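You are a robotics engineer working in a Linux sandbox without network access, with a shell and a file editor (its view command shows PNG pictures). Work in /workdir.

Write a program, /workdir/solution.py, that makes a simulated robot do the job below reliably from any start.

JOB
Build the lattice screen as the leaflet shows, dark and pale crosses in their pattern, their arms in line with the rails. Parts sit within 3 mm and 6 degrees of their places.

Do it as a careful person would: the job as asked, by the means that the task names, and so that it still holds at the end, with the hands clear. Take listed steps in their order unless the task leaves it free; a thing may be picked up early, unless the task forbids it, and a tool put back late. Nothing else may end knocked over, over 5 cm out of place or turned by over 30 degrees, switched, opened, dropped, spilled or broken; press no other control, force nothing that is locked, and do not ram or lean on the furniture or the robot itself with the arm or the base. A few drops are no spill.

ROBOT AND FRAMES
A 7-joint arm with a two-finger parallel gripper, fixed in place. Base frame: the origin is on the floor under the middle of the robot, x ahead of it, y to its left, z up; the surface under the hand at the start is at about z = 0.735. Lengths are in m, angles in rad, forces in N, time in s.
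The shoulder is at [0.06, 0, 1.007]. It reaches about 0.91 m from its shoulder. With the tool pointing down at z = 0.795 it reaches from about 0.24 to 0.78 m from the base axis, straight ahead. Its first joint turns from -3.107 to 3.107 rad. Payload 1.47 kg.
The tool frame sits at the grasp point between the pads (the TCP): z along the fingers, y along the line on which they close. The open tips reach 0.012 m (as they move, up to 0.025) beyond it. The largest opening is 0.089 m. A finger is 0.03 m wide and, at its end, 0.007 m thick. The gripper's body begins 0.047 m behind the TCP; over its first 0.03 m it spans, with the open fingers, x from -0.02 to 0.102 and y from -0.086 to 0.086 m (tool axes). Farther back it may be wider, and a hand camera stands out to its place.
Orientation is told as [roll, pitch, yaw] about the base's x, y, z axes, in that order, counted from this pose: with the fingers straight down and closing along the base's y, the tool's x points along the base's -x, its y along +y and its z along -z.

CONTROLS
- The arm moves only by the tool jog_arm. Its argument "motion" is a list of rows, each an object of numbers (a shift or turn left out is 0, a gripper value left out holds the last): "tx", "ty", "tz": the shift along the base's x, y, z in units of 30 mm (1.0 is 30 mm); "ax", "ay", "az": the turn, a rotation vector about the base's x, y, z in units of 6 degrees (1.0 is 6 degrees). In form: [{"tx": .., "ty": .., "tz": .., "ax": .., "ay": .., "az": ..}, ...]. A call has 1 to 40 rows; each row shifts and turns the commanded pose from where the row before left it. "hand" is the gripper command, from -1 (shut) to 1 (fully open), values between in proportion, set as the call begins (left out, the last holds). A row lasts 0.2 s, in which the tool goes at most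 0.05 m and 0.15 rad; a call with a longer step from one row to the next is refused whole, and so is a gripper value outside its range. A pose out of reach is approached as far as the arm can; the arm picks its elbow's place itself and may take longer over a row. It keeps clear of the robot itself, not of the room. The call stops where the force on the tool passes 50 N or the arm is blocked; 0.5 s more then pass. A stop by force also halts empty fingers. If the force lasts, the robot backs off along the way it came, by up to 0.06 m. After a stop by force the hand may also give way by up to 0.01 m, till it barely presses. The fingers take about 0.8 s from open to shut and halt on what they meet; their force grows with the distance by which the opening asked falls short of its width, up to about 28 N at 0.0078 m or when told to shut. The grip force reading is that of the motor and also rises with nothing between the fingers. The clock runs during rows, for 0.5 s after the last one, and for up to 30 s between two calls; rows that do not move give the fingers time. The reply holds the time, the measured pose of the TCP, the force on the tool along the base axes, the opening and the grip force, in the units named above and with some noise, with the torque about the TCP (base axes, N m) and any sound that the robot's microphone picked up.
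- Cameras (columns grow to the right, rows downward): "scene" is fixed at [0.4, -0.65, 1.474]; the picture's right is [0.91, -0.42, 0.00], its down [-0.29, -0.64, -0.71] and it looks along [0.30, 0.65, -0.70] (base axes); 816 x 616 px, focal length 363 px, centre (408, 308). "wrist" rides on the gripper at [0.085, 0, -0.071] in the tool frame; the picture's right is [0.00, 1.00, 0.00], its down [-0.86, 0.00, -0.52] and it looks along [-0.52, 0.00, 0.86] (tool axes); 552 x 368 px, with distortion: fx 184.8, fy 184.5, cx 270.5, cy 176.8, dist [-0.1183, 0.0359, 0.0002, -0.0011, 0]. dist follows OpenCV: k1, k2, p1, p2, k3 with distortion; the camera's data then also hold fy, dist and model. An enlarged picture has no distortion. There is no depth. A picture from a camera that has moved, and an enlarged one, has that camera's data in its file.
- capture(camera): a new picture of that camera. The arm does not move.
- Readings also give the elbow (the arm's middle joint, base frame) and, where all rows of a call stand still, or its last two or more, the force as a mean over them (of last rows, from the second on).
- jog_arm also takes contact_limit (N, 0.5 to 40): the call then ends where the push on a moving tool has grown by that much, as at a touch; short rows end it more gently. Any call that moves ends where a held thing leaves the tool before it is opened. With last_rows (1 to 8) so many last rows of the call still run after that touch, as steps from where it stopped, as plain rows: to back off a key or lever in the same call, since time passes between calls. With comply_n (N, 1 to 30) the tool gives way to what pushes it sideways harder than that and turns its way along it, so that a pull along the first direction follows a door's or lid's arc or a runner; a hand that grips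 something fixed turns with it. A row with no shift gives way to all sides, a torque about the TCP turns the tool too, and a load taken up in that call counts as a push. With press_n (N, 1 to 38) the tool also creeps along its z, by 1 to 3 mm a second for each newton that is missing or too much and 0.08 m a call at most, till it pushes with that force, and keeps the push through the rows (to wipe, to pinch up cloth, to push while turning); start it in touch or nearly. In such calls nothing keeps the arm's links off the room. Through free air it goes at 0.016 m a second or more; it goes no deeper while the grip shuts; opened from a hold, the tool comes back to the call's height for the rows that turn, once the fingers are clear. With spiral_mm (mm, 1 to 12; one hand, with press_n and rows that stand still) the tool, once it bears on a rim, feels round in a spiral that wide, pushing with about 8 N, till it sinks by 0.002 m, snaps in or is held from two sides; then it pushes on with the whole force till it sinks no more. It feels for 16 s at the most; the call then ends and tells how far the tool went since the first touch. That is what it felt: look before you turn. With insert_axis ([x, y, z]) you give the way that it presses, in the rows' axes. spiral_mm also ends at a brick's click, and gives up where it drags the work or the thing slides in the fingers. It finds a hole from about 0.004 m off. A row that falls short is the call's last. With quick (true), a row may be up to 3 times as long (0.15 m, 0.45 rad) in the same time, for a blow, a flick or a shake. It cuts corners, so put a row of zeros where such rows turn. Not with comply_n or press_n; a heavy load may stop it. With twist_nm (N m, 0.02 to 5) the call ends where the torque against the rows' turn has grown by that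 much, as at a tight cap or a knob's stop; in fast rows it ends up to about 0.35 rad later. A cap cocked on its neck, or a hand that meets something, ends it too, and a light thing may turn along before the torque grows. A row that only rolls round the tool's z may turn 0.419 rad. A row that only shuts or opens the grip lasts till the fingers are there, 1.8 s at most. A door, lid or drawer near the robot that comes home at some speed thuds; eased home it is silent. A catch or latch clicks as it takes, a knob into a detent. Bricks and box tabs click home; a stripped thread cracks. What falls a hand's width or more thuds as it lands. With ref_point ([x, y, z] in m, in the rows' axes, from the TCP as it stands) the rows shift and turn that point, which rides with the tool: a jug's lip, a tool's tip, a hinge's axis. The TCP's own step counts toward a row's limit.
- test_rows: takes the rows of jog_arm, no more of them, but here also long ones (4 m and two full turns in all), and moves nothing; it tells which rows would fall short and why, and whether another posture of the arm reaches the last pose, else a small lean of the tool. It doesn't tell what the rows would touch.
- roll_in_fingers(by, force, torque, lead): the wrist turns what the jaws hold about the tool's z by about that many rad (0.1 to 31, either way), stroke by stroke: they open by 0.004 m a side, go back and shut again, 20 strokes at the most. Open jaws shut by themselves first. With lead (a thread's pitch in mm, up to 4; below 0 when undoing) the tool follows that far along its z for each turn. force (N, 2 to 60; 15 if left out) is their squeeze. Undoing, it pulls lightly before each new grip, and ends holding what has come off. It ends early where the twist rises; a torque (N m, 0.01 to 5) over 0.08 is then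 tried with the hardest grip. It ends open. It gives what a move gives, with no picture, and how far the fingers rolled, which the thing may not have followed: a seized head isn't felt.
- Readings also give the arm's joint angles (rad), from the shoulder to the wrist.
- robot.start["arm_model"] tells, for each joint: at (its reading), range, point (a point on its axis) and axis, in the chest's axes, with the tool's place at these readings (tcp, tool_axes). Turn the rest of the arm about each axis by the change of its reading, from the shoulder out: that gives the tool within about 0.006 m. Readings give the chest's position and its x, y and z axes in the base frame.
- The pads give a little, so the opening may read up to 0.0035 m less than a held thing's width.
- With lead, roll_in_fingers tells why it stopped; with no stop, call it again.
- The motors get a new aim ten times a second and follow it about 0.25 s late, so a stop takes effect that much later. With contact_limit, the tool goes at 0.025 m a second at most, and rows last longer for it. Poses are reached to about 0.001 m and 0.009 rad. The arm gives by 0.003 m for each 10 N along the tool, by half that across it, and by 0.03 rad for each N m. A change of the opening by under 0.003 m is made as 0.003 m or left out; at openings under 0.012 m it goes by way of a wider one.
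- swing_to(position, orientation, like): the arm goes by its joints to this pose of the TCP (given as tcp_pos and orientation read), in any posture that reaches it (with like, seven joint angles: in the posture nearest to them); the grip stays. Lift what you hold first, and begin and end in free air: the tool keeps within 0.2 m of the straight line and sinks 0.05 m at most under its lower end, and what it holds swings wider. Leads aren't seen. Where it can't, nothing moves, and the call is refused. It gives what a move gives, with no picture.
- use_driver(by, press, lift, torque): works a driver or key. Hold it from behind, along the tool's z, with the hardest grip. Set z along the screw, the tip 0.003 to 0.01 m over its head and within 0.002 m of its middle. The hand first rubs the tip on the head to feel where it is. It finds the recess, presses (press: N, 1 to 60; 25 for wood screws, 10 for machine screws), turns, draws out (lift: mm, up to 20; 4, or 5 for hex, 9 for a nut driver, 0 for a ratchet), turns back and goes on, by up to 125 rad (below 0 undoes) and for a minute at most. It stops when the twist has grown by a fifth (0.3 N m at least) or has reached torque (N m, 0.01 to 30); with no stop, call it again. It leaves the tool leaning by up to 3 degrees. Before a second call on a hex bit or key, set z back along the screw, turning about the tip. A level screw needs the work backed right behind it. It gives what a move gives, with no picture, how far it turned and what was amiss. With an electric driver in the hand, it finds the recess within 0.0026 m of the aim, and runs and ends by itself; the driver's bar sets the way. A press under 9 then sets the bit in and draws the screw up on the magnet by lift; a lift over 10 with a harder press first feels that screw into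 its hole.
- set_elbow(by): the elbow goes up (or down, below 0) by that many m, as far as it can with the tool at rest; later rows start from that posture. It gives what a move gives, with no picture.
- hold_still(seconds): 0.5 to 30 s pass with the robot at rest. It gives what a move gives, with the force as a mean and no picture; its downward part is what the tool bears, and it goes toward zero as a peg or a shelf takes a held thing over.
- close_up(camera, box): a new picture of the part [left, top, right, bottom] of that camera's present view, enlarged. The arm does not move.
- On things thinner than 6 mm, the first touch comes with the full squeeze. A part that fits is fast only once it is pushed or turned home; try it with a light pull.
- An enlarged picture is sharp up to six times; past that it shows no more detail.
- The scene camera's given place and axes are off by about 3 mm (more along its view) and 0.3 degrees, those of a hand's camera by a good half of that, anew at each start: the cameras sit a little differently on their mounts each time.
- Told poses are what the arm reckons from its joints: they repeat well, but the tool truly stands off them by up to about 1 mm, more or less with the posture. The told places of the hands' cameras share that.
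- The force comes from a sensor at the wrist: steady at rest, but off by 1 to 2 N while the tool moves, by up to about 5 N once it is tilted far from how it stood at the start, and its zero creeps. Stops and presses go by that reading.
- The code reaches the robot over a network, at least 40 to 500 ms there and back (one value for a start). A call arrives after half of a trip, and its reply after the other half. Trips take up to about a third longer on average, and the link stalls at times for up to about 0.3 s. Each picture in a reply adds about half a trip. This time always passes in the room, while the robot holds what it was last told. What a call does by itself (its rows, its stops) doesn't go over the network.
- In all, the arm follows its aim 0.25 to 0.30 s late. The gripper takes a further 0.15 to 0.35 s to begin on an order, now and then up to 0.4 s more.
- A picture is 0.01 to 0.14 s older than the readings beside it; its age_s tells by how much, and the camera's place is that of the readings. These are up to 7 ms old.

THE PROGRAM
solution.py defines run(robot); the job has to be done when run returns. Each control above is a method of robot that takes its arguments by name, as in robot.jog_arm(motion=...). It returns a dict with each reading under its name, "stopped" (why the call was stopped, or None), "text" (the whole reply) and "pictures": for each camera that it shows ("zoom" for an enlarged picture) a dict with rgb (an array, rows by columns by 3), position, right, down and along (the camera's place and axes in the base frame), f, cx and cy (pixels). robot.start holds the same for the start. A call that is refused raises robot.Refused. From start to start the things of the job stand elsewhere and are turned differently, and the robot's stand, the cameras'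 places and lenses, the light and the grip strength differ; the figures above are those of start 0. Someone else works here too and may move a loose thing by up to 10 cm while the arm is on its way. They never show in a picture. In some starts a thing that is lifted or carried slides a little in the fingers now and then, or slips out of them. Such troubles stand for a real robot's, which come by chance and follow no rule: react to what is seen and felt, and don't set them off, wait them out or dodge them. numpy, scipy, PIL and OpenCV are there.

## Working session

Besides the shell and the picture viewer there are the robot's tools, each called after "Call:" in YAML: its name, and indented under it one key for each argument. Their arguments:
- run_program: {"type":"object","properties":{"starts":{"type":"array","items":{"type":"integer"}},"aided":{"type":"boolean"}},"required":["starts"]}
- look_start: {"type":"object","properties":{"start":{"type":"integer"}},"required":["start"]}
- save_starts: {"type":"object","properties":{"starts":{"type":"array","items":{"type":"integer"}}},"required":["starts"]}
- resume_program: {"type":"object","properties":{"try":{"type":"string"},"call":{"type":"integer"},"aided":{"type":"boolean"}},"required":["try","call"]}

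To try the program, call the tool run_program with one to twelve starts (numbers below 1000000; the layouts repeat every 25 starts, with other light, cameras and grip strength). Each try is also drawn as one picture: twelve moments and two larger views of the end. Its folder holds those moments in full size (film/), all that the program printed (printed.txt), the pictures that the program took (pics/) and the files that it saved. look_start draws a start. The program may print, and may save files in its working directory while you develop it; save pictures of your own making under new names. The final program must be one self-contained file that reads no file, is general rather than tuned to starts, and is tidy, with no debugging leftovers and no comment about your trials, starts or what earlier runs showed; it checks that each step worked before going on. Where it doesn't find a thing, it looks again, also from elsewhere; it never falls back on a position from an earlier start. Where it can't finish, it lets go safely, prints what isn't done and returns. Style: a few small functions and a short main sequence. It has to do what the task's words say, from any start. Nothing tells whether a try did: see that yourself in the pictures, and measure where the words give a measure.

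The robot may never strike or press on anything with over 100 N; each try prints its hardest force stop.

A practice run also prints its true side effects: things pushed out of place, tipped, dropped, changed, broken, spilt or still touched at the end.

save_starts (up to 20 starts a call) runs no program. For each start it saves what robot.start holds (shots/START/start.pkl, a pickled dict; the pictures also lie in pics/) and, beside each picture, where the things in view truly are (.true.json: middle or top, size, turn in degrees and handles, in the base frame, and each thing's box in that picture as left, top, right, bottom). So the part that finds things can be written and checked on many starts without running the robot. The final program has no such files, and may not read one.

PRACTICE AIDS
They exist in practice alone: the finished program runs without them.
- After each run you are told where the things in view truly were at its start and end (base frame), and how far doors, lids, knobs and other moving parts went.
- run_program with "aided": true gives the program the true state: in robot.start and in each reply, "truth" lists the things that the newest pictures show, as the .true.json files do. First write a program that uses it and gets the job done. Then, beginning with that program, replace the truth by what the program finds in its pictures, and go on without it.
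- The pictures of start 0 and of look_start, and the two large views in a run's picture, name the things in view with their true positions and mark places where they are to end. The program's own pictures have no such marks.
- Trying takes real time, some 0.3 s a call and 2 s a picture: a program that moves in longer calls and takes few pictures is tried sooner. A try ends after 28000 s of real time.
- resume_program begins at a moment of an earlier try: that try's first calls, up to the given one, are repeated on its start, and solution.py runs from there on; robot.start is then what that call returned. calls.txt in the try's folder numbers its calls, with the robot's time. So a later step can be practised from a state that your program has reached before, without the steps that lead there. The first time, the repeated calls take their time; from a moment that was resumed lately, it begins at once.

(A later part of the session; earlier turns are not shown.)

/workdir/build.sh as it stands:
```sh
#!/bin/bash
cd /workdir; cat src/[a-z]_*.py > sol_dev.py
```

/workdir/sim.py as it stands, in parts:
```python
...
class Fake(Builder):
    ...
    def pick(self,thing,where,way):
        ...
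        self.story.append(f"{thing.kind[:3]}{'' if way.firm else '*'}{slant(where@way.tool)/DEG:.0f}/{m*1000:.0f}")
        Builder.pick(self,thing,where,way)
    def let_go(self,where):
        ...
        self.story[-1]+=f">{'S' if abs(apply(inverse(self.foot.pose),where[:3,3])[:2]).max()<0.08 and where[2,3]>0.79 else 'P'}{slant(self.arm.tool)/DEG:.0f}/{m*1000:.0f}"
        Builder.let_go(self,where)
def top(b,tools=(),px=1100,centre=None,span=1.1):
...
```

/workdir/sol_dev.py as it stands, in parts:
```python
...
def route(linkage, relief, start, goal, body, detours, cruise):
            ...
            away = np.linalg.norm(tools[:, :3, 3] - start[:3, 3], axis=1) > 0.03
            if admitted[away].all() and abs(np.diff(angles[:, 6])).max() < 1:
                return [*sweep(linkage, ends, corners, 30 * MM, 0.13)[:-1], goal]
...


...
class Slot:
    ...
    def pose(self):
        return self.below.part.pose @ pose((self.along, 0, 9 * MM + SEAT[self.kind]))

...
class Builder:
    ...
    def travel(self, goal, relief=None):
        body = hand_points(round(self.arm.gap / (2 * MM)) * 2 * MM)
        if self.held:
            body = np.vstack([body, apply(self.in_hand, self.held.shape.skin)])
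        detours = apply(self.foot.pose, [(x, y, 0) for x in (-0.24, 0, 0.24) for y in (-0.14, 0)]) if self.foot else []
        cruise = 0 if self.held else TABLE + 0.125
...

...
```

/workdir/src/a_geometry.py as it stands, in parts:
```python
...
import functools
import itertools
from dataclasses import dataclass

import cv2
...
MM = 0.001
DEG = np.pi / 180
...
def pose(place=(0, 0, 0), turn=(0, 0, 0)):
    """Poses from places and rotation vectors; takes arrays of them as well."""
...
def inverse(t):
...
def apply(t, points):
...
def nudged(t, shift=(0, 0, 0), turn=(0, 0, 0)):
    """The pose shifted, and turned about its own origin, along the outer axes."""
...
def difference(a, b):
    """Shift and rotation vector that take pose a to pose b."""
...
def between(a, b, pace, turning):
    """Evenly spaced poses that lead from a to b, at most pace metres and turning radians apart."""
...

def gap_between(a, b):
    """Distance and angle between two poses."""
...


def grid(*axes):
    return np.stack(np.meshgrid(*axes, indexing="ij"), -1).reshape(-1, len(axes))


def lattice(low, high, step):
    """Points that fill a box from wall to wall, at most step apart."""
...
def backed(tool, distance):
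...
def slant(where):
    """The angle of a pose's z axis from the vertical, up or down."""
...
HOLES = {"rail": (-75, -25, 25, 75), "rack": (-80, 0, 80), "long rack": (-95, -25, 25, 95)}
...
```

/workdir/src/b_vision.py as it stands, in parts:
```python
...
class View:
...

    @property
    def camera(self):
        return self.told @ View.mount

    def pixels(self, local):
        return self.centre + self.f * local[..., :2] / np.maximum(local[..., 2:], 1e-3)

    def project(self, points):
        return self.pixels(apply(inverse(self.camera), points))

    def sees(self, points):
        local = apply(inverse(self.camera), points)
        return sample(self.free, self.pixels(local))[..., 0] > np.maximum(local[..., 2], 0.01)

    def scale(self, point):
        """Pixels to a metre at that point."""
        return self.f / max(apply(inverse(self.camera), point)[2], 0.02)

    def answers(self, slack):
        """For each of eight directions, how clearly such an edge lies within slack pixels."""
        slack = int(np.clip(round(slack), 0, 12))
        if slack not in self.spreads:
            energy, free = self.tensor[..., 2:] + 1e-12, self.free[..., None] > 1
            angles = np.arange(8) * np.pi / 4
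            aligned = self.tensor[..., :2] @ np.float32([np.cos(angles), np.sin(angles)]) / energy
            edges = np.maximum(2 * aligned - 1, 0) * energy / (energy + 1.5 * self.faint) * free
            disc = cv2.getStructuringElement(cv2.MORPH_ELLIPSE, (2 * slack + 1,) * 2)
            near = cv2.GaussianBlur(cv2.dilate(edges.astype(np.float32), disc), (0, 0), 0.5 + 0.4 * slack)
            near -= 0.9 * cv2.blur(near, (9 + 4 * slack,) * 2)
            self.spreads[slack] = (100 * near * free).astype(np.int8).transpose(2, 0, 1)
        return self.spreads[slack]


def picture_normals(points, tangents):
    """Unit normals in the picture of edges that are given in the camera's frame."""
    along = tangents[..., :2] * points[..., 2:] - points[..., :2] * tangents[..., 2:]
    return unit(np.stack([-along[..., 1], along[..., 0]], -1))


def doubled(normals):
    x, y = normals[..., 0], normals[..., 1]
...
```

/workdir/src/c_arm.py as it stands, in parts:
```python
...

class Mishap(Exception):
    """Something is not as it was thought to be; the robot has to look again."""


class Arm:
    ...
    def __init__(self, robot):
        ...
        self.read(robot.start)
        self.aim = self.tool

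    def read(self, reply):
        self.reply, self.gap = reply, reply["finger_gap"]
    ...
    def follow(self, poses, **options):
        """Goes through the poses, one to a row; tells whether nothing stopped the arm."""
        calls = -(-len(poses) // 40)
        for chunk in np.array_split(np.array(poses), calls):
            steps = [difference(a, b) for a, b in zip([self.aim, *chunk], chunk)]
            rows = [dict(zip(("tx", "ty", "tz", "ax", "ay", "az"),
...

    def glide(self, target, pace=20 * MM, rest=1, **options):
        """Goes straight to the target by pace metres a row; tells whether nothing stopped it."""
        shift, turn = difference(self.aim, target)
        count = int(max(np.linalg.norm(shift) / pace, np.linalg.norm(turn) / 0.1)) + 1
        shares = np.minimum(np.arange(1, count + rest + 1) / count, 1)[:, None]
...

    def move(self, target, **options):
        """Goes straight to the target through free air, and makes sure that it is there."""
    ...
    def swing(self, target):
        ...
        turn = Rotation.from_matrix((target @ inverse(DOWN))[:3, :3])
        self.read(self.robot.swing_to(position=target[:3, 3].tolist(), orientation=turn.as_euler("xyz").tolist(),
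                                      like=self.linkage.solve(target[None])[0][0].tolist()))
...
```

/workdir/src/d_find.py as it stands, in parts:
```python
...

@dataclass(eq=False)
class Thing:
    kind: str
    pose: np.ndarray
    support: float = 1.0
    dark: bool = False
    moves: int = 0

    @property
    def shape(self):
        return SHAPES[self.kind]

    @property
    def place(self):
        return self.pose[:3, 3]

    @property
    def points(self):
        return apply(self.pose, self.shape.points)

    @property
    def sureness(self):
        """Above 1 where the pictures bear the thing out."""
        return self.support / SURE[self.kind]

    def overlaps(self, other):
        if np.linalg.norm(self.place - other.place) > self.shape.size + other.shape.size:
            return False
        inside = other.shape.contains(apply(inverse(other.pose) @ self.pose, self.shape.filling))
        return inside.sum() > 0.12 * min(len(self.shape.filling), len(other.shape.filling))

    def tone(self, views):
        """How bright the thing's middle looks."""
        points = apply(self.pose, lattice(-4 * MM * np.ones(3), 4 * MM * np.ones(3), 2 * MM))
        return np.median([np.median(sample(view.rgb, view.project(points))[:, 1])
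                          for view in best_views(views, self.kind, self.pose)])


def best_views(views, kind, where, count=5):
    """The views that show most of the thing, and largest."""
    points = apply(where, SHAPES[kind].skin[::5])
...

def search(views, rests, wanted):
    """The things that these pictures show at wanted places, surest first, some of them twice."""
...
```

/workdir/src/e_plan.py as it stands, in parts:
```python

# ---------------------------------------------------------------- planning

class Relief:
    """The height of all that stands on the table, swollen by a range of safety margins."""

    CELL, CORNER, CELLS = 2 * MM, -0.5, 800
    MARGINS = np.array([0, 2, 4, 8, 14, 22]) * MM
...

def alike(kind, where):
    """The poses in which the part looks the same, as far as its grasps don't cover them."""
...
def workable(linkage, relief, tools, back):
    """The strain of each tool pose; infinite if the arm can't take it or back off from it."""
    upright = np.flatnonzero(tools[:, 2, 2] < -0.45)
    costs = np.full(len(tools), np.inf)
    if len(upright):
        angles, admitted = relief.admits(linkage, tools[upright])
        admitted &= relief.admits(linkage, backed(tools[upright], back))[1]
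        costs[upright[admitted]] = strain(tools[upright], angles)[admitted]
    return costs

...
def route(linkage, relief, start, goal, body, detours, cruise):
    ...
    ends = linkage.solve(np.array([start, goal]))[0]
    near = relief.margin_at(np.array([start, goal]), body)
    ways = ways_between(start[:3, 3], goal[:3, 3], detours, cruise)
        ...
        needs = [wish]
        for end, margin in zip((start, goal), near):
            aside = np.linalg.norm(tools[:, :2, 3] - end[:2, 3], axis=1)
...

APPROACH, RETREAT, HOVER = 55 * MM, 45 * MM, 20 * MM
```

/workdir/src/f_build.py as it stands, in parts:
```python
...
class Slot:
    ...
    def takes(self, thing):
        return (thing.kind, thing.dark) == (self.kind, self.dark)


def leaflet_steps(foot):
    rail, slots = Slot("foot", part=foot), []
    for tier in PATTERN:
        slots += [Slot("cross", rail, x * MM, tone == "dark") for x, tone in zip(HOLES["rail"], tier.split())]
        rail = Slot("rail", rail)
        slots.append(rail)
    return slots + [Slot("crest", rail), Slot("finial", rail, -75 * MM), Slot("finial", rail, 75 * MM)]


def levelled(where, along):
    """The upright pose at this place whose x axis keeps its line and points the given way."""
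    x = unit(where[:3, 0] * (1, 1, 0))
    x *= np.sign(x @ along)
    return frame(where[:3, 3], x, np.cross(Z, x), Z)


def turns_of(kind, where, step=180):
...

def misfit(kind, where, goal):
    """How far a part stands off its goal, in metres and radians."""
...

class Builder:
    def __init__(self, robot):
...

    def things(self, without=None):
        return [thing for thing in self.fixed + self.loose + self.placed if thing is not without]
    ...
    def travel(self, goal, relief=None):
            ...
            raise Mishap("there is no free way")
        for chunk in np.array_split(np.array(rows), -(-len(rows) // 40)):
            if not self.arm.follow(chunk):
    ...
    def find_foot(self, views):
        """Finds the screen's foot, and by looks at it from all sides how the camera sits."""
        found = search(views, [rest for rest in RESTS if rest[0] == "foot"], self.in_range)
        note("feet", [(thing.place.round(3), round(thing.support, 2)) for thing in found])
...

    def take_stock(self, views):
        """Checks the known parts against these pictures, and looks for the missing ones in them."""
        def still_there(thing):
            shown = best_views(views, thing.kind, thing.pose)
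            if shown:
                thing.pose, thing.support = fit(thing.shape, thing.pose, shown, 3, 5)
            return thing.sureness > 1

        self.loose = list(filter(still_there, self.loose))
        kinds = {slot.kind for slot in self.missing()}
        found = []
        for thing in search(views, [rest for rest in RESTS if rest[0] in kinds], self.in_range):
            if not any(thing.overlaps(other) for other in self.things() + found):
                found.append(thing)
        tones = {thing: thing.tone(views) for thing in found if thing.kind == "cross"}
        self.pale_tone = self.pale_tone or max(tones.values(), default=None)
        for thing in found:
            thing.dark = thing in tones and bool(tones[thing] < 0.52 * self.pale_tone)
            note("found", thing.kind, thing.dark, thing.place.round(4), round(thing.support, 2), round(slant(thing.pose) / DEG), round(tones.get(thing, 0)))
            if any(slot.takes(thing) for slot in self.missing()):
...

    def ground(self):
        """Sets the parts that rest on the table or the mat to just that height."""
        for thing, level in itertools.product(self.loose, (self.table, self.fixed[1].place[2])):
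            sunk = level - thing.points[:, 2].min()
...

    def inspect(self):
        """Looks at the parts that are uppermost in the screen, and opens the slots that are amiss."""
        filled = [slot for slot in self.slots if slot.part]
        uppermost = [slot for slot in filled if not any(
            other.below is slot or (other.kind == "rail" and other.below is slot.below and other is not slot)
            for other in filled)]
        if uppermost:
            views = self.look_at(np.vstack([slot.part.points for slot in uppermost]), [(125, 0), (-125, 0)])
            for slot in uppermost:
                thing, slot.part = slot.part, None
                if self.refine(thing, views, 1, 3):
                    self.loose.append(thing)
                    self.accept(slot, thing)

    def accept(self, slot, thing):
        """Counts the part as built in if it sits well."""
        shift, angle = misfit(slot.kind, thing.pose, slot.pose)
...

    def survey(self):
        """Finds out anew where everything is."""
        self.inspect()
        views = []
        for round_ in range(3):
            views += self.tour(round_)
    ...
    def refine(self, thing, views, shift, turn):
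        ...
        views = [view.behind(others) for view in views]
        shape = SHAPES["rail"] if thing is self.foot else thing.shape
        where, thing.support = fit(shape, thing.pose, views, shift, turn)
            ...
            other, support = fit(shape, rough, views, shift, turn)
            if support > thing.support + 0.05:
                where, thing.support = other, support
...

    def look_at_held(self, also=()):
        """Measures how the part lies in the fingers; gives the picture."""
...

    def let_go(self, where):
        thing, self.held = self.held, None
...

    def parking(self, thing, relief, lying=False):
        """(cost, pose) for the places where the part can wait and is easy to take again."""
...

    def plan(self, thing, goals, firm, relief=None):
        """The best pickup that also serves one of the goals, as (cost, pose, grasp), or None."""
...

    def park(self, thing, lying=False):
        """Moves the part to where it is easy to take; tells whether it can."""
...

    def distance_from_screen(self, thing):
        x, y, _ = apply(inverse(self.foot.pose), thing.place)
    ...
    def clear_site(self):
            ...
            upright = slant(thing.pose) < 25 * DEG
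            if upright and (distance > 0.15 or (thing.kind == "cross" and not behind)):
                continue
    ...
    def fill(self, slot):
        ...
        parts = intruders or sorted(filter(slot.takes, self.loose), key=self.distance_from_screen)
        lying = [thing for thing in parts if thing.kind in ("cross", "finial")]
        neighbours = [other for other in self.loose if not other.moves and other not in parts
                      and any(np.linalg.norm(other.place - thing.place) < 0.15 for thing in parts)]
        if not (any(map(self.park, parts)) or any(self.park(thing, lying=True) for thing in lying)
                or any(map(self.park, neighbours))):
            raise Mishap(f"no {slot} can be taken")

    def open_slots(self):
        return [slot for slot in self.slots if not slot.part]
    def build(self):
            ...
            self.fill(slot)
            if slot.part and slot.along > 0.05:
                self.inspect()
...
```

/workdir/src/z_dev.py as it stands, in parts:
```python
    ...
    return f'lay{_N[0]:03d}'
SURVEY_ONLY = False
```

```bash
cd /workdir; cp -r src src_v1; python - <<'EOF'
def sub(p,a,b):
    s=open(p).read(); assert s.count(a)==1,(p,a,s.count(a)); open(p,'w').write(s.replace(a,b))
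def span(p,a,z,b):
    s=open(p).read(); assert s.count(a)==1,(p,a,s.count(a)); i=s.index(a); j=s.index(z,i) if z else len(s); open(p,'w').write(s[:i]+b+s[j:])
sub('src/a_geometry.py','import itertools\n','import itertools\nfrom contextlib import suppress\n')
c='src/c_arm.py'
sub(c,'''        calls = -(-len(poses) // 40)
        for chunk in np.array_split(np.array(poses), calls):
''','''        poses = [step for a, b in zip([self.aim, *poses], poses) for step in between(a, b, 48 * MM, 0.145)]
        for chunk in in_calls(poses):
''')
sub(c,'''class Mishap(Exception):''','''def in_calls(poses):
    """The poses in portions that one call of the robot takes."""
    return np.array_split(np.array(poses), -(-len(poses) // 40))


class Mishap(Exception):''')
span(c,'''        shift, turn = difference(self.aim, target)
        count''','    def move(','''        return self.follow(between(self.aim, target, pace, 0.1) + [target] * rest, **options)

    def reached(self, target):
        return alike_within(self.tool, target, 2 * MM, 1.2 * DEG)

''')
span('src/a_geometry.py','def gap_between','def grid','''def alike_within(a, b, distance, angle):
    shift, turn = difference(a, b)
    return np.linalg.norm(shift) < distance and np.linalg.norm(turn) < angle


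''')
import glob
for f in glob.glob('src/*.py'):
    s=open(f).read(); open(f,'w').write(s.replace('alike_within','near'))
sub('src/e_plan.py','''    near = relief.margin_at(np.array([start, goal]), body)''','''    margins = relief.margin_at(np.array([start, goal]), body)''')
sub('src/e_plan.py','''zip((start, goal), near):''','''zip((start, goal), margins):''')
sub('src/b_vision.py','''            near = cv2.GaussianBlur(cv2.dilate(edges.astype(np.float32), disc), (0, 0), 0.5 + 0.4 * slack)
            near -= 0.9 * cv2.blur(near, (9 + 4 * slack,) * 2)
            self.spreads[slack] = (100 * near * free)''','''            spread = cv2.GaussianBlur(cv2.dilate(edges.astype(np.float32), disc), (0, 0), 0.5 + 0.4 * slack)
            spread -= 0.9 * cv2.blur(spread, (9 + 4 * slack,) * 2)
            self.spreads[slack] = (100 * spread * free)''')
span(c,'''        self.read(self.robot.swing_to(''','''        self.aim = self.tool

    def raise''','''        with suppress(self.robot.Refused):
            self.read(self.robot.swing_to(position=target[:3, 3].tolist(), orientation=turn.as_euler("xyz").tolist(),
                                          like=self.linkage.solve(target[None])[0][0].tolist()))
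''')
d='src/d_find.py'
span(d,'def search(',None,'''def search(views, kinds, wanted, known=()):
    """The things of these kinds that the pictures show at wanted places besides the known ones, surest first."""
    rests = [rest for rest in RESTS if rest[0] in kinds]
    guesses = sorted((guess for view in views for guess in scan(view, rests, wanted)), key=lambda g: -g[0])
    tried, candidates, found = {kind: [] for kind in kinds}, [], []
    for _, kind, where, eye in guesses:
        if len(tried[kind]) == GUESSES[kind] or any(map(Thing(kind, where).overlaps, known)):
            continue
        if not any(np.linalg.norm(other[:2, 3] - where[:2, 3]) < 12 * MM
                   and (abs((other[:3, :3] * where[:3, :3]).sum(axis=0))[[0, 2]] > 0.9).all()
                   for other in tried[kind]):
            tried[kind].append(where)
            candidates.append(confirm(kind, where, eye, views))
    for thing in sorted(candidates, key=lambda thing: -thing.sureness):
        if thing.sureness > 1 and not any(map(thing.overlaps, [*known, *found])):
            found.append(thing)
    return found


def locate_held(thing, tool, view, firm):
    """Fits a held thing to the picture; it may have slid down between the pads, and turned there."""
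    turn = (0.7, 3, 0.7) if firm and thing.kind in ("rail", "crest") else 3
    reaches = (3, 2, 1.5, 1, 0.7, 0.7) if firm else (6, 5, 4, 3, 2, 1.5, 1, 0.7, 0.7)
    stayed = match(thing.kind, thing.pose, [view], 0.6, turn, tool, reaches)
    across = tool[:3, 1]
    trials = grid(np.arange(-4, 21, 4) * MM, np.arange(-15, 16, 5) * DEG)
    slides = nudged(thing.pose, trials[:, :1] * (across * across[2] - Z), trials[:, 1:] * across)
    slid, _ = max((fit(thing.shape, where, [view], (1, 1, 3), turn, tool, reaches) for where in slides),
                  key=lambda result: result[1])
    slid = match(thing.kind, slid, [view], (2, 1, 2), turn, tool, reaches)
    note("held", thing.kind, *[(round(s, 2), (tool[:3, :3].T @ difference(thing.pose, w)[0] / MM).round(1), (tool[:3, :3].T @ difference(thing.pose, w)[1] / DEG).round(1)) for w, s in (stayed, slid)], "SLID" * int(slid[1] > stayed[1] + 0.05))
    return slid if slid[1] > stayed[1] + 0.05 else stayed
''')
e='src/e_plan.py'
span(e,'@dataclass\nclass Grasp','def alike(','''@dataclass
class Grasp:
    """A way to hold a part: the tool's pose in the part's frame before and after the fingers shut."""
    tool: np.ndarray
    hold: np.ndarray
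    width: float
    opening: float
    cost: float
    firm: bool
    rolled: bool


def grasp(kind, width, touch, turn, lean, pitch, roll, depth, aside):
    """The fingers close on the point touch, depth from their tips and aside of their middle.

    With lean they take a part that lies on its side. With roll they come at a slant to
    its faces, to reach farther, and the part tips as they shut. In mm and degrees.
    """
    tip = fingertip(width * MM) / MM
    base = pose(np.array(touch) * MM, turn * DEG * Z) @ pose(turn=lean * DEG * X) @ pose(turn=pitch * DEG * Y)
    tool, hold = (base @ pose(turn=angle * DEG * X) @ DOWN @ pose((aside * MM, 0, (depth - tip) * MM))
                  for angle in (roll, 0))
    x, y, z = apply(inverse(tool), SHAPES[kind].skin).T / MM
    gripped, passed = y[(abs(x) < 15.5) & (z < tip + 0.5)], y[(abs(x) < 17) & (z < tip + 2)]
    if ((z < -43) & (x > -65)).any() or (not roll and np.ptp(gripped) > width + 0.3):
        return None
    middle = (gripped.min() + gripped.max()) / 2 if roll else 0
    opening = 2 * np.ceil(abs(passed - middle).max() + 6)
    central = not (touch[0] or aside or (kind == "cross" and turn % 180 + touch[2]))
    firm = central and not (lean or roll) and abs(pitch) <= 30 and depth >= 3
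    cost = (abs(pitch) + 3 * abs(roll) + abs(touch[0]) / 3 + abs(aside) - 3 * depth + opening / 2) / 30
    return Grasp(tool @ pose(middle * MM * Y), hold, width * MM, opening * MM, cost + (not firm), firm, bool(roll))


@functools.cache
def grasps(kind):
    """All the ways to hold a part of this kind."""
    middle, sides, around, none, lying = [(0, 0, 0)], (0, 180), range(0, 360, 15), [0], (-90, 90)
    pitches, steep = range(-45, 46, 15), range(-90, 91, 15)
    corners = [(9, 0), (4, 0), (6, 9), (6, -9), (4, 10), (4, -10), (3, 11.5), (3, -11.5)]
    # width, then the choices of touch, turn, lean, pitch, roll and (depth, aside)
    options = {
        "cross": [(20.3, middle, sides, none, pitches, none, [(9, 0)]),
                  (48, middle, (90, 270), none, steep, none, corners[:6]),
                  (16, [(0, 0, 24.5)], around, none, steep, none, corners)],
        "finial": [(20, [(0, 0, 5.6)], around, none, steep, none, corners)],
        "rail": [(26, [(x, 0, 0) for x in (0, -40, 40, -75, 75)], sides, none, pitches, (0, -8, 8, -15, 15, -20, 20),
                  [(5, 0), (3, 0), (0, 0), (0, 8), (0, -8), (-2, 8), (-2, -8), (-4, 0)]),
                 (18, [(x, 0, 0) for x in (0, -50, 50)], sides, lying, (0, -15, 15), (0, -15, 15), [(-5, 0)])],
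        "crest": [(14, [(0, 0, 0), (-22, 0, -2), (22, 0, -2)], sides, none, pitches, range(-30, 31, 10),
                   [(12, 0), (7, 0)]),
                  (14, middle, sides, none, pitches, none, [(-11, 0)]),
                  (40, [(0, 0, 4)], sides, lying, pitches, none, [(4, 0), (0, 0), (-3, 0)])],
    }[kind]
    found = (grasp(kind, width, *choice[:-1], *choice[-1])
             for width, *choices in options for choice in itertools.product(*choices))
    return sorted(filter(None, found), key=lambda way: way.cost)


def retakes(kind, rest):
    """The best two ways to take a part that rests like this on a flat top, and to set it upright."""
    floor = apply(rest, SHAPES[kind].skin)[:, 2].min()
    way = next(way for way in grasps(kind) if max(way.hold[2, 2], (rest @ way.tool)[2, 2]) < -0.7
               and apply(rest @ way.tool, hand_points(way.opening))[:, 2].min() > floor + 3.5 * MM)
    return [(way.tool @ pose(turn=turn * Z), way.opening) for turn in (0, np.pi)]


''')
sub(e,'''    upright = np.flatnonzero(tools[:, 2, 2] < -0.45)
    costs = np.full(len(tools), np.inf)
    if len(upright):
        angles, admitted = relief.admits(linkage, tools[upright])
        admitted &= relief.admits(linkage, backed(tools[upright], back))[1]
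        costs[upright[admitted]] = strain(tools[upright], angles)[admitted]
''','''    steep = np.flatnonzero(tools[:, 2, 2] < np.where(tools[:, 2, 3] < TABLE + 0.24, -0.45, 0.1))
    costs = np.full(len(tools), np.inf)
    if len(steep):
        angles, admitted = relief.admits(linkage, tools[steep])
        admitted &= relief.admits(linkage, backed(tools[steep], back))[1]
        costs[steep[admitted]] = strain(tools[steep], angles)[admitted]
''')
sub(e,'''

APPROACH, RETREAT, HOVER = 55 * MM, 45 * MM, 20 * MM
''','')
sub(e,'''planning

class Relief''','''planning

APPROACH, RETREAT, HOVER = 55 * MM, 45 * MM, 26 * MM


class Relief''')

f='src/f_build.py'
sub(f,'for chunk in np.array_split(np.array(rows), -(-len(rows) // 40)):','for chunk in in_calls(rows):')
sub(f,'''search(views, [rest for rest in RESTS if rest[0] == "foot"], self.in_range)''','''search(views, {"foot"}, self.in_range)''')
span(f,'    def take_stock','    def ground','''    def take_stock(self, views):
        """Checks the known parts against these pictures, and looks for the missing ones in them."""
        for thing in list(self.loose):
            shown = best_views(views, thing.kind, thing.pose)
            if shown and not self.refine(thing, shown, 3, 5):
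                self.loose.remove(thing)
        for _ in range(2):
            kinds = {slot.kind for slot in self.missing()}
            found = search(views, kinds, self.in_range, self.things()) if kinds else []
            tones = {thing: thing.tone(views) for thing in found if thing.kind == "cross"}
            self.pale_tone = self.pale_tone or max(tones.values(), default=None)
            for thing in found:
                thing.dark = thing in tones and bool(tones[thing] < 0.52 * self.pale_tone)
                note("found", _, thing.kind, thing.dark, thing.place.round(4), round(thing.support, 2), round(slant(thing.pose) / DEG), round(tones.get(thing, 0)))
                if any(slot.takes(thing) for slot in self.missing()):
                    self.loose.append(thing)
        self.ground()

''')
span(f,'    def inspect','    def survey','''    def inspect(self):
        """Looks over the parts that were built in last, and opens the slots that are amiss."""
        latest = [slot for slot in self.slots if slot.part][-5:]
        if not latest:
            return
        views = self.look_at(np.vstack([slot.part.points for slot in latest]), [(140, -20), (-140, -20)])
        for slot in reversed(latest if views else []):
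            thing, borne = slot.part, [other for other in self.slots if other.part and other.rests_on(slot)]
            seen = self.refine(thing, views, 1, 3)
            note("INSPECT", len(borne), seen)
            if (seen and not slot.suits(thing, 2.7 * MM, 5 * DEG)) or not (seen or borne):
                for opened in [slot, *borne]:
                    self.loose.append(opened.part)
                    opened.part = None

''')
span(f,'    def look_at_held','    def let_go','''    @property
    def holding(self):
        return bool(self.held) and self.arm.gap > 4 * MM

    def look_at_held(self, also=()):
        """Measures how the part lies in the fingers; gives the picture."""
        tool, thing = self.arm.tool, self.held
        if not self.holding:
            raise Mishap(f"the {thing.kind} is not in the fingers")
        thing.pose = tool @ self.in_hand
        view = self.arm.picture_of(np.vstack([thing.points, *also]))
        where, thing.support = locate_held(thing, tool, view, self.grasp.firm)
        note(show(view, thing.shape, where))
        if thing.sureness > 0.7:
            thing.pose, self.in_hand = where, inverse(tool) @ where
        elif abs(self.arm.gap - self.grasp.width) > 3 * MM:
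            raise Mishap(f"the {thing.kind} lies badly in the fingers")
        return view

    # ---- handling parts

    def pick(self, thing, where, way):
        """Takes the thing, unless a close look shows that this needs a new plan; tells which."""
        note("PICK", thing.kind, thing.dark, where[:3, 3].round(4), "firm", way.firm, "rolled", way.rolled, "cost", round(way.cost, 2), round(way.width, 4), way.opening, "slant", round(slant(where @ way.tool) / DEG))
        arm, thing.pose, views = self.arm, where, []
        arm.grip(way.opening)
        self.travel(backed(where @ way.tool, APPROACH))
        for first in (True, False):
            views.append(arm.picture_of(thing.points))
            if not self.refine(thing, views, (2, 2, 0.6), 4):
                raise Mishap(f"the {thing.kind} is not where it was")
            if first and not near(thing.pose, where, 2.5 * MM, 5 * DEG):
                return False
            if first:
                arm.move(backed(thing.pose @ way.tool, 35 * MM), rest=0)
            arm.glide(thing.pose @ way.tool, 5 * MM, contact_limit=6)
            if not near(arm.tool, thing.pose @ way.tool, 3 * MM, 3 * DEG):
                raise Mishap(f"the fingers met something at the {thing.kind}")
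        if way.rolled:
            arm.glide(nudged(arm.aim, -5 * MM * Z), MM, contact_limit=3)
        arm.grip(0)
        self.loose.remove(thing)
        self.held, self.grasp, thing.moves = thing, way, thing.moves + 1
        self.in_hand = inverse(arm.tool) @ thing.pose @ way.tool @ inverse(way.hold)
        self.in_hand[1, 3] = inverse(way.hold)[1, 3]
        arm.move(nudged(arm.aim, 22 * MM * Z), pace=8 * MM)
        self.look_at_held()
        return True

    def press(self, tool):
        """Goes down till the held part bears; gives how high above this pose the tool then is."""
        if self.arm.glide(nudged(tool, -5 * MM * Z), 1.5 * MM, rest=0, contact_limit=4):
            self.arm.glide(self.arm.tool)
        note("lowered, high by", ((self.arm.tool - tool)[:3, 3] / MM).round(1))
        return self.arm.tool[2, 3] - tool[2, 3]

    def lower(self, goal):
        """Lets the held part down on its goal; tells whether it came to bear at the right height."""
        arm, tool = self.arm, goal @ inverse(self.in_hand)
        arm.move(nudged(tool, 14 * MM * Z), pace=6 * MM, rest=0)
        high = self.press(tool)
        if 2.5 * MM < high < 10 * MM:
            # A peg has caught on the rim of its hole: shake it in.
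            t = np.linspace(0, 2 * np.pi, 25)
            arm.follow(nudged(tool, np.c_[np.sin(2 * t), np.sin(3 * t), high / MM - 0.5 - 0.4 * t] * MM),
                       contact_limit=12)
            high = self.press(tool)
        if abs(high) < 3.5 * MM:
            return True
        arm.move(nudged(arm.tool, max(HOVER - high, 5 * MM) * Z), pace=5 * MM)
        return False

    def put(self, goals, bearer=None):
        """Sets the held part on the best of the goals, which may ride on a bearer that is looked at first."""
        thing, bearer_pose = self.held, bearer.pose if bearer else None
        # The crest can't be made out against a rail of the same wood, so it waits beside it.
        waiting = HOVER * Z - 0.07 * self.foot.pose[:3, 1] * bool(bearer and thing.kind == "crest")
        for attempt in range(8):
            goal, in_hand = self.deliver(goals), self.in_hand
            self.travel(nudged(goal @ inverse(in_hand), waiting))
            view = self.look_at_held([apply(goal, lattice((-0.06, -0.02, -0.035), (0.06, 0.02, -0.025), 1))])
            if not near(in_hand, self.in_hand, 3 * MM, 4 * DEG):
                continue
            if bearer and thing.kind != "rail":
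                self.refine(bearer, [view], 0.7, (0.1, 0.1, 0.3))
                goal = bearer.pose @ inverse(bearer_pose) @ goal
            aside = 0.5 * MM * np.sqrt(attempt) * np.array([np.cos(2.4 * attempt), np.sin(2.4 * attempt), 0])
            if self.lower(nudged(goal, aside)):
                self.let_go(goal)
                if not self.refine(thing, [self.arm.picture_of(thing.points)], (1.5, 1.5, 1), 3):
                    raise Mishap(f"the {thing.kind} did not stay as it was put")
                return
        raise Mishap(f"the {thing.kind} does not go in")

''')
span(f,'    def parking','    def plan(','''    def rack_places(self, kind):
        """The poses in which the part stands in a rack."""
        holes = {"cross": HOLES, "finial": HOLES, "crest": {"long rack": [0]}}.get(kind, {})
        return [where for rack in self.fixed for x in holes.get(rack.kind, ()) for where in turns_of(
            kind, rack.pose @ pose((x * MM, 0, 6 * MM + SEAT[kind])), 15 if kind == "cross" else 180)]

    def mat_places(self, kind, rest):
        """The poses in which the part rests like this on the mat, well inside its edge."""
        skin = apply(rest, SHAPES[kind].skin)
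        spots = (pose((x, y, -skin[:, 2].min()), turn * DEG * Z) for x, y, turn in
                 grid(np.arange(-0.3, 0.31, 0.03), np.arange(-0.21, 0.06, 0.03), range(0, 360, 30)))
        return [self.mat.pose @ spot @ rest for spot in spots if apply(spot, skin)[:, 1].min() > -0.25]

    def free_places(self, thing, places, sunk=0):
        """(cost, pose) for those of the places that are free and out of the screen's way."""
        relief, goals = self.relief(without=thing, finished=True), []
        for where in places:
            points = apply(where, thing.shape.skin[::3])
            points[:, 2] = np.maximum(points[:, 2], points[:, 2].min() + sunk) + 7.5 * MM
            if relief.margin(points) >= 8 * MM:
                goals.append(((not sunk) + np.linalg.norm(where[:3, 3] - thing.place), where))
        return goals

    def handy(self, thing, goals, rest):
        """Those of the goals from which the part can be taken again, the awkward ones at a higher cost."""
        relief = self.relief(without=thing, finished=True)
        poses, again = np.reshape([where for _, where in goals], (-1, 4, 4)), []
        for tool, opening in retakes(thing.kind, rest):
            margins = relief.margin_at(poses @ tool, hand_points(opening)[::3])
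            again.append(workable(self.linkage, relief, poses @ tool, APPROACH)
                         + np.where(margins >= 4 * MM, crowding(margins), np.inf))
        return [(cost + more, where) for (cost, where), more in zip(goals, np.min(again, axis=0)) if more < np.inf]

    def parking(self, thing):
        """Goals where the part can wait the right way up."""
        goals = self.free_places(thing, self.rack_places(thing.kind), sunk=8.5 * MM)
        if thing.kind in ("rail", "crest"):
            goals += self.free_places(thing, self.mat_places(thing.kind, np.eye(4)))
        return self.handy(thing, goals, np.eye(4))

    def layovers(self, thing):
        """Goals on the way to upright for a part that can't be righted in one go."""
        if thing.kind == "rail":        # let go at a slant, it drops on its broad side
            return self.free_places(thing, self.mat_places("rail", pose(turn=45 * DEG * X)))
        if thing.kind == "crest":       # laid over the edge of the top rail, it can be taken by its faces
            top = self.slots[-1].below.part
            return [(0, where) for where in turns_of("crest", top.pose @ pose((0, -9 * MM, 16 * MM)) @ LYING)] if top else []
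        roll = np.arcsin(thing.pose[2, 0]) * np.sign(thing.pose[2, 1])
        rest = LYING @ pose(turn=np.clip(np.round(roll / (15 * DEG)), -1, 1) * 15 * DEG * Z)
        return self.handy(thing, self.free_places(thing, self.mat_places(thing.kind, rest)), rest)

''')
span(f,'    def park(','    def distance_from_screen','''    def carry(self, thing, goals, bearer=None):
        """Moves the part to one of the goals, firmly held if they are on a bearer; tells whether it can."""
        for _ in range(4):
            pickup = self.plan(thing, goals, firm=bool(bearer))
            note("CARRY" if not bearer else "", thing.kind, thing.place.round(3), len(goals), bool(pickup))
            if not pickup:
                return False
            if self.pick(thing, *pickup[1:]):
                self.put(goals, bearer)
                return True
        raise Mishap(f"the {thing.kind} looks different every time")

    def park(self, thing):
        return self.carry(thing, self.parking(thing))

    def install(self, slot, parts):
        """Puts the handiest of the parts in the slot; tells whether one can be taken firmly enough."""
        goals = [(0, where) for where in turns_of(slot.kind, slot.pose)]
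        plans = {thing: self.plan(thing, goals, firm=True) for thing in parts}
        thing = min(filter(plans.get, parts), default=None,
                    key=lambda thing: plans[thing][0] + 8 * min(self.distance_from_screen(thing), 0.18))
        if not (thing and self.carry(thing, goals, slot.below.part)):
            return False
        if slot.suits(thing, 2 * MM, 4 * DEG):
            self.loose.remove(thing)
            slot.part = thing
            if slot.kind == "rail":
                thing.pose = levelled(thing.pose, self.foot.pose[:3, 0])
        return True

''')
sub(f,'''            if upright and (distance > 0.15 or''','''            if thing.moves or upright and (distance > 0.15 or''')
span(f,'        lying = [thing for thing in parts','    def open_slots','''        neighbours = [other for other in self.loose if not other.moves and other not in parts
                      and any(np.linalg.norm(other.place - thing.place) < 0.15 for thing in parts)]
        if not (any(map(self.park, parts)) or any(self.carry(thing, self.layovers(thing)) for thing in parts)
                or any(map(self.park, neighbours))):
            raise Mishap(f"no {slot} can be taken")

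''')
span(f,'''            if slot.part and slot.along > 0.05:''',None,'''            if slot.part and (slot.along > 0.05 or slot.kind == "rail" or not self.open_slots()):
                self.inspect()

    def set_down(self):
        """Lowers the held part till it touches, over a free spot of the mat if there is a way, and lets go."""
        arm, rest = self.arm, DOWN @ self.in_hand
        rest[:3, 3] = 0
        with suppress(Mishap):
            goals = self.free_places(self.held, self.mat_places(self.held.kind, rest))
            self.travel(self.deliver([(cost, nudged(where, HOVER * Z)) for cost, where in goals]) @ inverse(self.in_hand))
        arm.glide(nudged(arm.aim, (TABLE - arm.aim[2, 3]) * Z), 3 * MM, contact_limit=3)
        self.let_go(arm.tool @ self.in_hand)

    def recover(self):
        """Gets the hand empty and clear of everything."""
        arm = self.arm
        arm.glide(nudged(backed(arm.tool, 15 * MM), 3 * MM * Z), 4 * MM, rest=5)
        with suppress(Mishap):
            if self.holding:
                self.put(self.parking(self.held))
        with suppress(Mishap):
            if self.holding:
                self.set_down()
        self.held = None
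        arm.glide(nudged(backed(arm.tool, 25 * MM), 25 * MM * Z), 8 * MM)


def run(robot):
    builder, setbacks = Builder(robot), []
    while setbacks.count(len(builder.placed)) < 4:
        try:
            builder.survey()
            note(experiment(builder))
            builder.build()
            print("The screen is built.")
            return
        except (Mishap, robot.Refused) as mishap:
            print("Looking again:", mishap)
            note("MISHAP", mishap)
            setbacks.append(len(builder.placed))
            builder.recover()
    print("Not done:", ", ".join(map(str, builder.open_slots())) or "the screen")
''')
sub(f,'''        self.inspect()
        views = []
''','''        if not self.foot:
            self.get_ready()
        self.inspect()
        views = []
''')
sub(f,'''        return (thing.kind, thing.dark) == (self.kind, self.dark)
''','''        return (thing.kind, thing.dark) == (self.kind, self.dark)

    def rests_on(self, other):
        """Whether the part in this slot has to come off before the one in the other can."""
        if not self.below:
            return False
        beneath = self.kind == "rail" and other.kind == "cross" and other.below is self.below
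        return beneath or other is self.below or self.below.rests_on(other)

    def suits(self, thing, distance, angle):
        """Whether the thing stands in this slot to within that distance and angle."""
        turns = itertools.product(alike(self.kind, thing.pose), turns_of(self.kind, self.pose))
        if self.kind == "finial":
            lean = np.arccos(min(thing.pose[:3, 2] @ self.pose[:3, 2], 1))
        else:
            lean = min(np.linalg.norm(difference(one, other)[1]) for one, other in turns)
        note("MISFIT", str(self), round(np.linalg.norm(thing.place - self.pose[:3, 3]) * 1000, 1), round(lean / DEG, 1), thing.place.round(4))
        return np.linalg.norm(thing.place - self.pose[:3, 3]) < distance and lean < angle
''')
span(f,'def misfit(','class Builder','')
sub(f,'''    def things(self, without''','''    @property
    def mat(self):
        return self.fixed[1]

    def things(self, without''')
sub(f,'self.fixed[1].place[2]','self.mat.place[2]')
span(f,'''        shape = SHAPES["rail"] if thing is self.foot''','''            if support > thing.support + 0.05''','''        kind = "rail" if thing is self.foot else thing.kind
        shape = SHAPES[kind]
        where, thing.support = match(kind, thing.pose, views, shift, turn)
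        if thing.sureness < 1.4:
            rough, _ = climb(shape, thing.pose, views, 5 * MM, 8 * MM / shape.size)
            other, support = match(kind, rough, views, shift, turn)
''')
z='src/z_dev.py'
sub(z,'SURVEY_ONLY = False','def experiment(b): return ""')
EOF
./build.sh; sed -n '/def refine/,/return thing.sureness > 1/p' src/f_build.py
```

```text
    def refine(self, thing, views, shift, turn):
        """Corrects a thing's pose from close pictures; tells whether they show it there."""
        others = [other for other in self.loose + self.placed + [self.held] if other and other is not thing
                  and np.linalg.norm(other.place - thing.place) < other.shape.size + 0.12]
        views = [view.behind(others) for view in views]
        kind = "rail" if thing is self.foot else thing.kind
        shape = SHAPES[kind]
        where, thing.support = match(kind, thing.pose, views, shift, turn)
        if thing.sureness < 1.4:
            rough, _ = climb(shape, thing.pose, views, 5 * MM, 8 * MM / shape.size)
            other, support = match(kind, rough, views, shift, turn)
            if support > thing.support + 0.05:
                where, thing.support = other, support
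        note("refine", thing.kind, round(thing.support, 2), (difference(thing.pose, where)[0] / MM).round(1), (difference(thing.pose, where)[1] / DEG).round(1), show(views[-1], shape, where))
        if thing.sureness > 1:
            thing.pose = where
        return thing.sureness > 1
```

```bash
cd /workdir; cat > edit.py <<'EOF'
def sub(p,a,b):
    s=open(p).read(); assert s.count(a)==1,(p,a,s.count(a)); open(p,'w').write(s.replace(a,b))
def span(p,a,z,b):
    s=open(p).read(); assert s.count(a)==1,(p,a,s.count(a)); i=s.index(a); j=s.index(z,i) if z else len(s); open(p,'w').write(s[:i]+b+s[j:])
A,B,C,D,E,F,Zd=['src/'+n+'.py' for n in 'a_geometry b_vision c_arm d_find e_plan f_build z_dev'.split()]
EOF
python - <<'EOF'
from edit import *
sub(F,'''        return self.below.part.pose @ pose((self.along, 0, 9 * MM + SEAT[self.kind]))''','''        rail = self.below.part.pose
        return levelled(rail, rail[:3, 0]) @ pose((self.along, 0, 9 * MM + SEAT[self.kind]))''')
sub(F,'''        arm.glide(nudged(backed(arm.tool, 15 * MM), 3 * MM * Z), 4 * MM, rest=5)
''','''        if self.held:
            arm.glide(nudged(arm.tool, 10 * MM * Z), 4 * MM, rest=5)
''')
sub(F,'''        arm.glide(nudged(backed(arm.tool, 25 * MM), 25 * MM * Z), 8 * MM)
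''','''        arm.glide(backed(arm.tool, 30 * MM), 8 * MM)
        arm.glide(nudged(arm.tool, 20 * MM * Z))
''')
sub(E,'abs(np.diff(angles[:, 6])).max() < 1','(abs(np.diff(angles[:, 6])) < 1).all()')
sub('sim.py','''        Builder.pick(self,thing,where,way)''','''        return Builder.pick(self,thing,where,way)''')
sub('sim.py','''        Builder.let_go(self,where)''','''        t=self.held; Builder.let_go(self,where)
        if t.kind=='rail' and slant(where)>0.3: t.pose=levelled(nudged(where,(self.mat.place[2]+0.009-where[2,3])*Z),X)''')
sub('sim.py','''        t=time.time(); b=Fake(s); msg=\'\'''','''        t=time.time(); b=Fake(s); msg=''
        if len(sys.argv)>2:
            for kind,h in (('crest',0.007),('rail',0.013)):
                th=min((x for x in b.loose if x.kind==kind),key=b.distance_from_screen); b.loose.remove(th)
                g=b.free_places(th,b.mat_places(kind,LYING)); g=[w for _,w in g if b.distance_from_screen(Thing(kind,w))>0.13]; th.pose=g[np.random.default_rng(s).integers(len(g))]; b.loose.append(th)''')
EOF
cp runs/011_start0/lay001.pkl lay0.pkl; cp runs/011_start6/lay001.pkl lay6.pkl; ./build.sh; (OMP_NUM_THREADS=1 timeout 550 python sim.py 0,1,2,3,4,5 > a.txt 2>&1 &  OMP_NUM_THREADS=1 timeout 550 python sim.py 6,7,8,10,11 > b.txt 2>&1; wait); cat a.txt b.txt
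```

```text
0 36s open 0  | fin0/8>P0/14 cre0/14>P0/14 rai3/8>S0/8 rai1/8>S0/8 cro15/14>S15/14 cro*35/2>P60/22 rai3/8>S0/8 cre0/14>S0/4 fin0/14>S0/8 fin0/14>S0/8
1 41s open 0  | rai1/8>S0/8 rai*2/8>P0/8 rai0/4>S0/8 cro15/2>S15/8 cro1/14>S0/14 rai*16/8>P0/8 rai0/8>S0/8 cre*31/14>P0/14 cre0/14>S0/4 fin1/14>S0/8 fin30/14>S30/8
2 37s open 0  | cre0/8>P0/14 cro*23/4>P60/8 rai1/8>S0/8 rai3/8>S0/8 cro*46/4>P45/22 cro*45/4>P45/22 rai1/8>S0/8 cre0/14>S0/4 fin0/14>S0/8 fin15/4>S15/8
3 41s open 0  | fin0/8>P0/14 cro0/22>P0/22 cre0/8>P0/8 cro1/22>S0/14 rai1/8>S0/8 rai15/4>S15/8 cro15/14>S15/14 cro15/22>S15/14 cro*54/8>P15/22 rai*9/14>P0/8 rai0/8>S0/8 cre0/8>S0/8 fin0/14>S0/8 fin0/14>S0/8
4 37s open 0  | fin0/14>P0/14 fin0/14>P0/14 cre1/4>P0/8 rai1/8>S0/8 rai0/8>S0/8 cro0/4>S0/22 cro1/14>S0/14 rai*15/8>P15/8 rai0/8>S0/8 cre0/8>S0/8 fin0/14>S0/8 fin0/14>S0/8
5 36s open 0  | fin0/4>P0/14 rai1/8>S0/8 rai1/8>S0/8 cro*31/2>P60/22 cro*60/4>P30/14 cro*59/4>P30/22 rai1/8>S0/8 cre0/8>S0/4 fin0/14>S0/8 fin3/8>S0/8
6 58s open 0  | cro0/4>S0/14 rai1/8>S0/8 cro0/4>S0/14 rai*15/8>P0/8 rai0/8>S0/8 cro*23/2>P0/8 cro*60/4>P30/22 rai*0/8>P0/8 rai0/8>S0/8 cre15/4>S15/4 fin1/8>S0/8 fin30/14>S30/4
7 36s open 0  | fin1/14>P0/14 cro*11/2>P60/22 cro1/14>S0/14 rai1/8>S0/8 cro1/22>S0/22 rai1/8>S0/8 rai*15/8>P15/8 rai0/8>S0/8 cre15/14>S15/4 fin0/14>S0/8 fin2/14>S0/8
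8 59s open 0  | cre0/14>P0/14 fin3/8>P0/14 cro1/14>S0/14 rai3/8>S0/8 cro1/14>S0/14 rai*10/8>P0/4 rai0/8>S0/8 cro1/14>S0/14 cro*46/4>P30/22 cro*44/4>P45/22 rai*14/8>P0/8 rai0/8>S0/8 cre0/14>S0/4 fin0/14>S0/8 fin*3/8>P0/8 fin*60/8>P30/8 fin0/14>S0/8
10 33s open 0  | fin0/8>P0/14 rai1/8>S0/8 cro3/14>S0/22 cro0/4>S0/14 rai1/8>S0/8 cro0/4>S0/14 cro1/14>S0/14 rai1/8>S0/8 cre0/8>S0/8 fin0/14>S0/8 fin*44/4>P45/4 fin0/14>S0/8
11 36s open 0  | fin0/4>P0/14 cro2/14>S0/22 cro1/22>S0/14 cro1/14>S0/14 cro1/8>S0/14 rai1/4>S0/8 cro1/22>S0/14 cro1/14>S0/14 rai0/4>S0/8 cro2/22>S0/22 cro1/22>S0/14 rai*1/8>P0/8 rai0/8>S0/8 cre0/14>S0/4 fin0/14>S0/8 fin14/14>S15/8
```

```bash
cd /workdir; (OMP_NUM_THREADS=1 timeout 550 python sim.py 0,1 x > a.txt 2>&1 &  OMP_NUM_THREADS=1 timeout 550 python sim.py 2,8 x > b.txt 2>&1; wait); cat a.txt b.txt
```

```text
0 30s open 3 no crest can be taken | fin0/8>P0/14 rai1/8>S0/8 rai3/8>S0/8 cro15/14>S15/8 cro15/2>S15/14 cro*35/2>P60/22 rai*0/8>P45/4 rai0/8>S0/8
1 37s open 3 no crest can be taken | rai1/8>S0/8 rai*18/8>P15/4 rai0/8>S0/8 cro15/2>S15/8 cro1/14>S0/14 rai*0/8>P45/4 rai0/8>S0/8 fin30/14>P30/8
2 50s open 3 no crest can be taken | cro*23/14>P60/22 rai1/8>S0/8 rai*3/2>P0/8 rai0/8>S0/8 cro*46/4>P45/14 cro*45/4>P45/22 rai*0/8>P45/4 rai0/8>S0/8 fin15/8>P15/14
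8 55s open 3 no crest can be taken | fin3/8>P0/14 cro1/14>S0/14 rai*10/8>P0/4 rai0/4>S0/8 cro1/14>S0/14 rai*14/8>P0/8 rai0/8>S0/8 cro1/14>S0/14 cro*46/4>P30/22 cro*44/4>P45/22 rai*0/8>P45/4 rai*20/4>P0/8 rai0/8>S0/8 cre*0/8>S0/8 cre*0/14>S0/14 cre*0/14>S0/14 cre*0/14>S0/14 cre*0/14>S0/14
```

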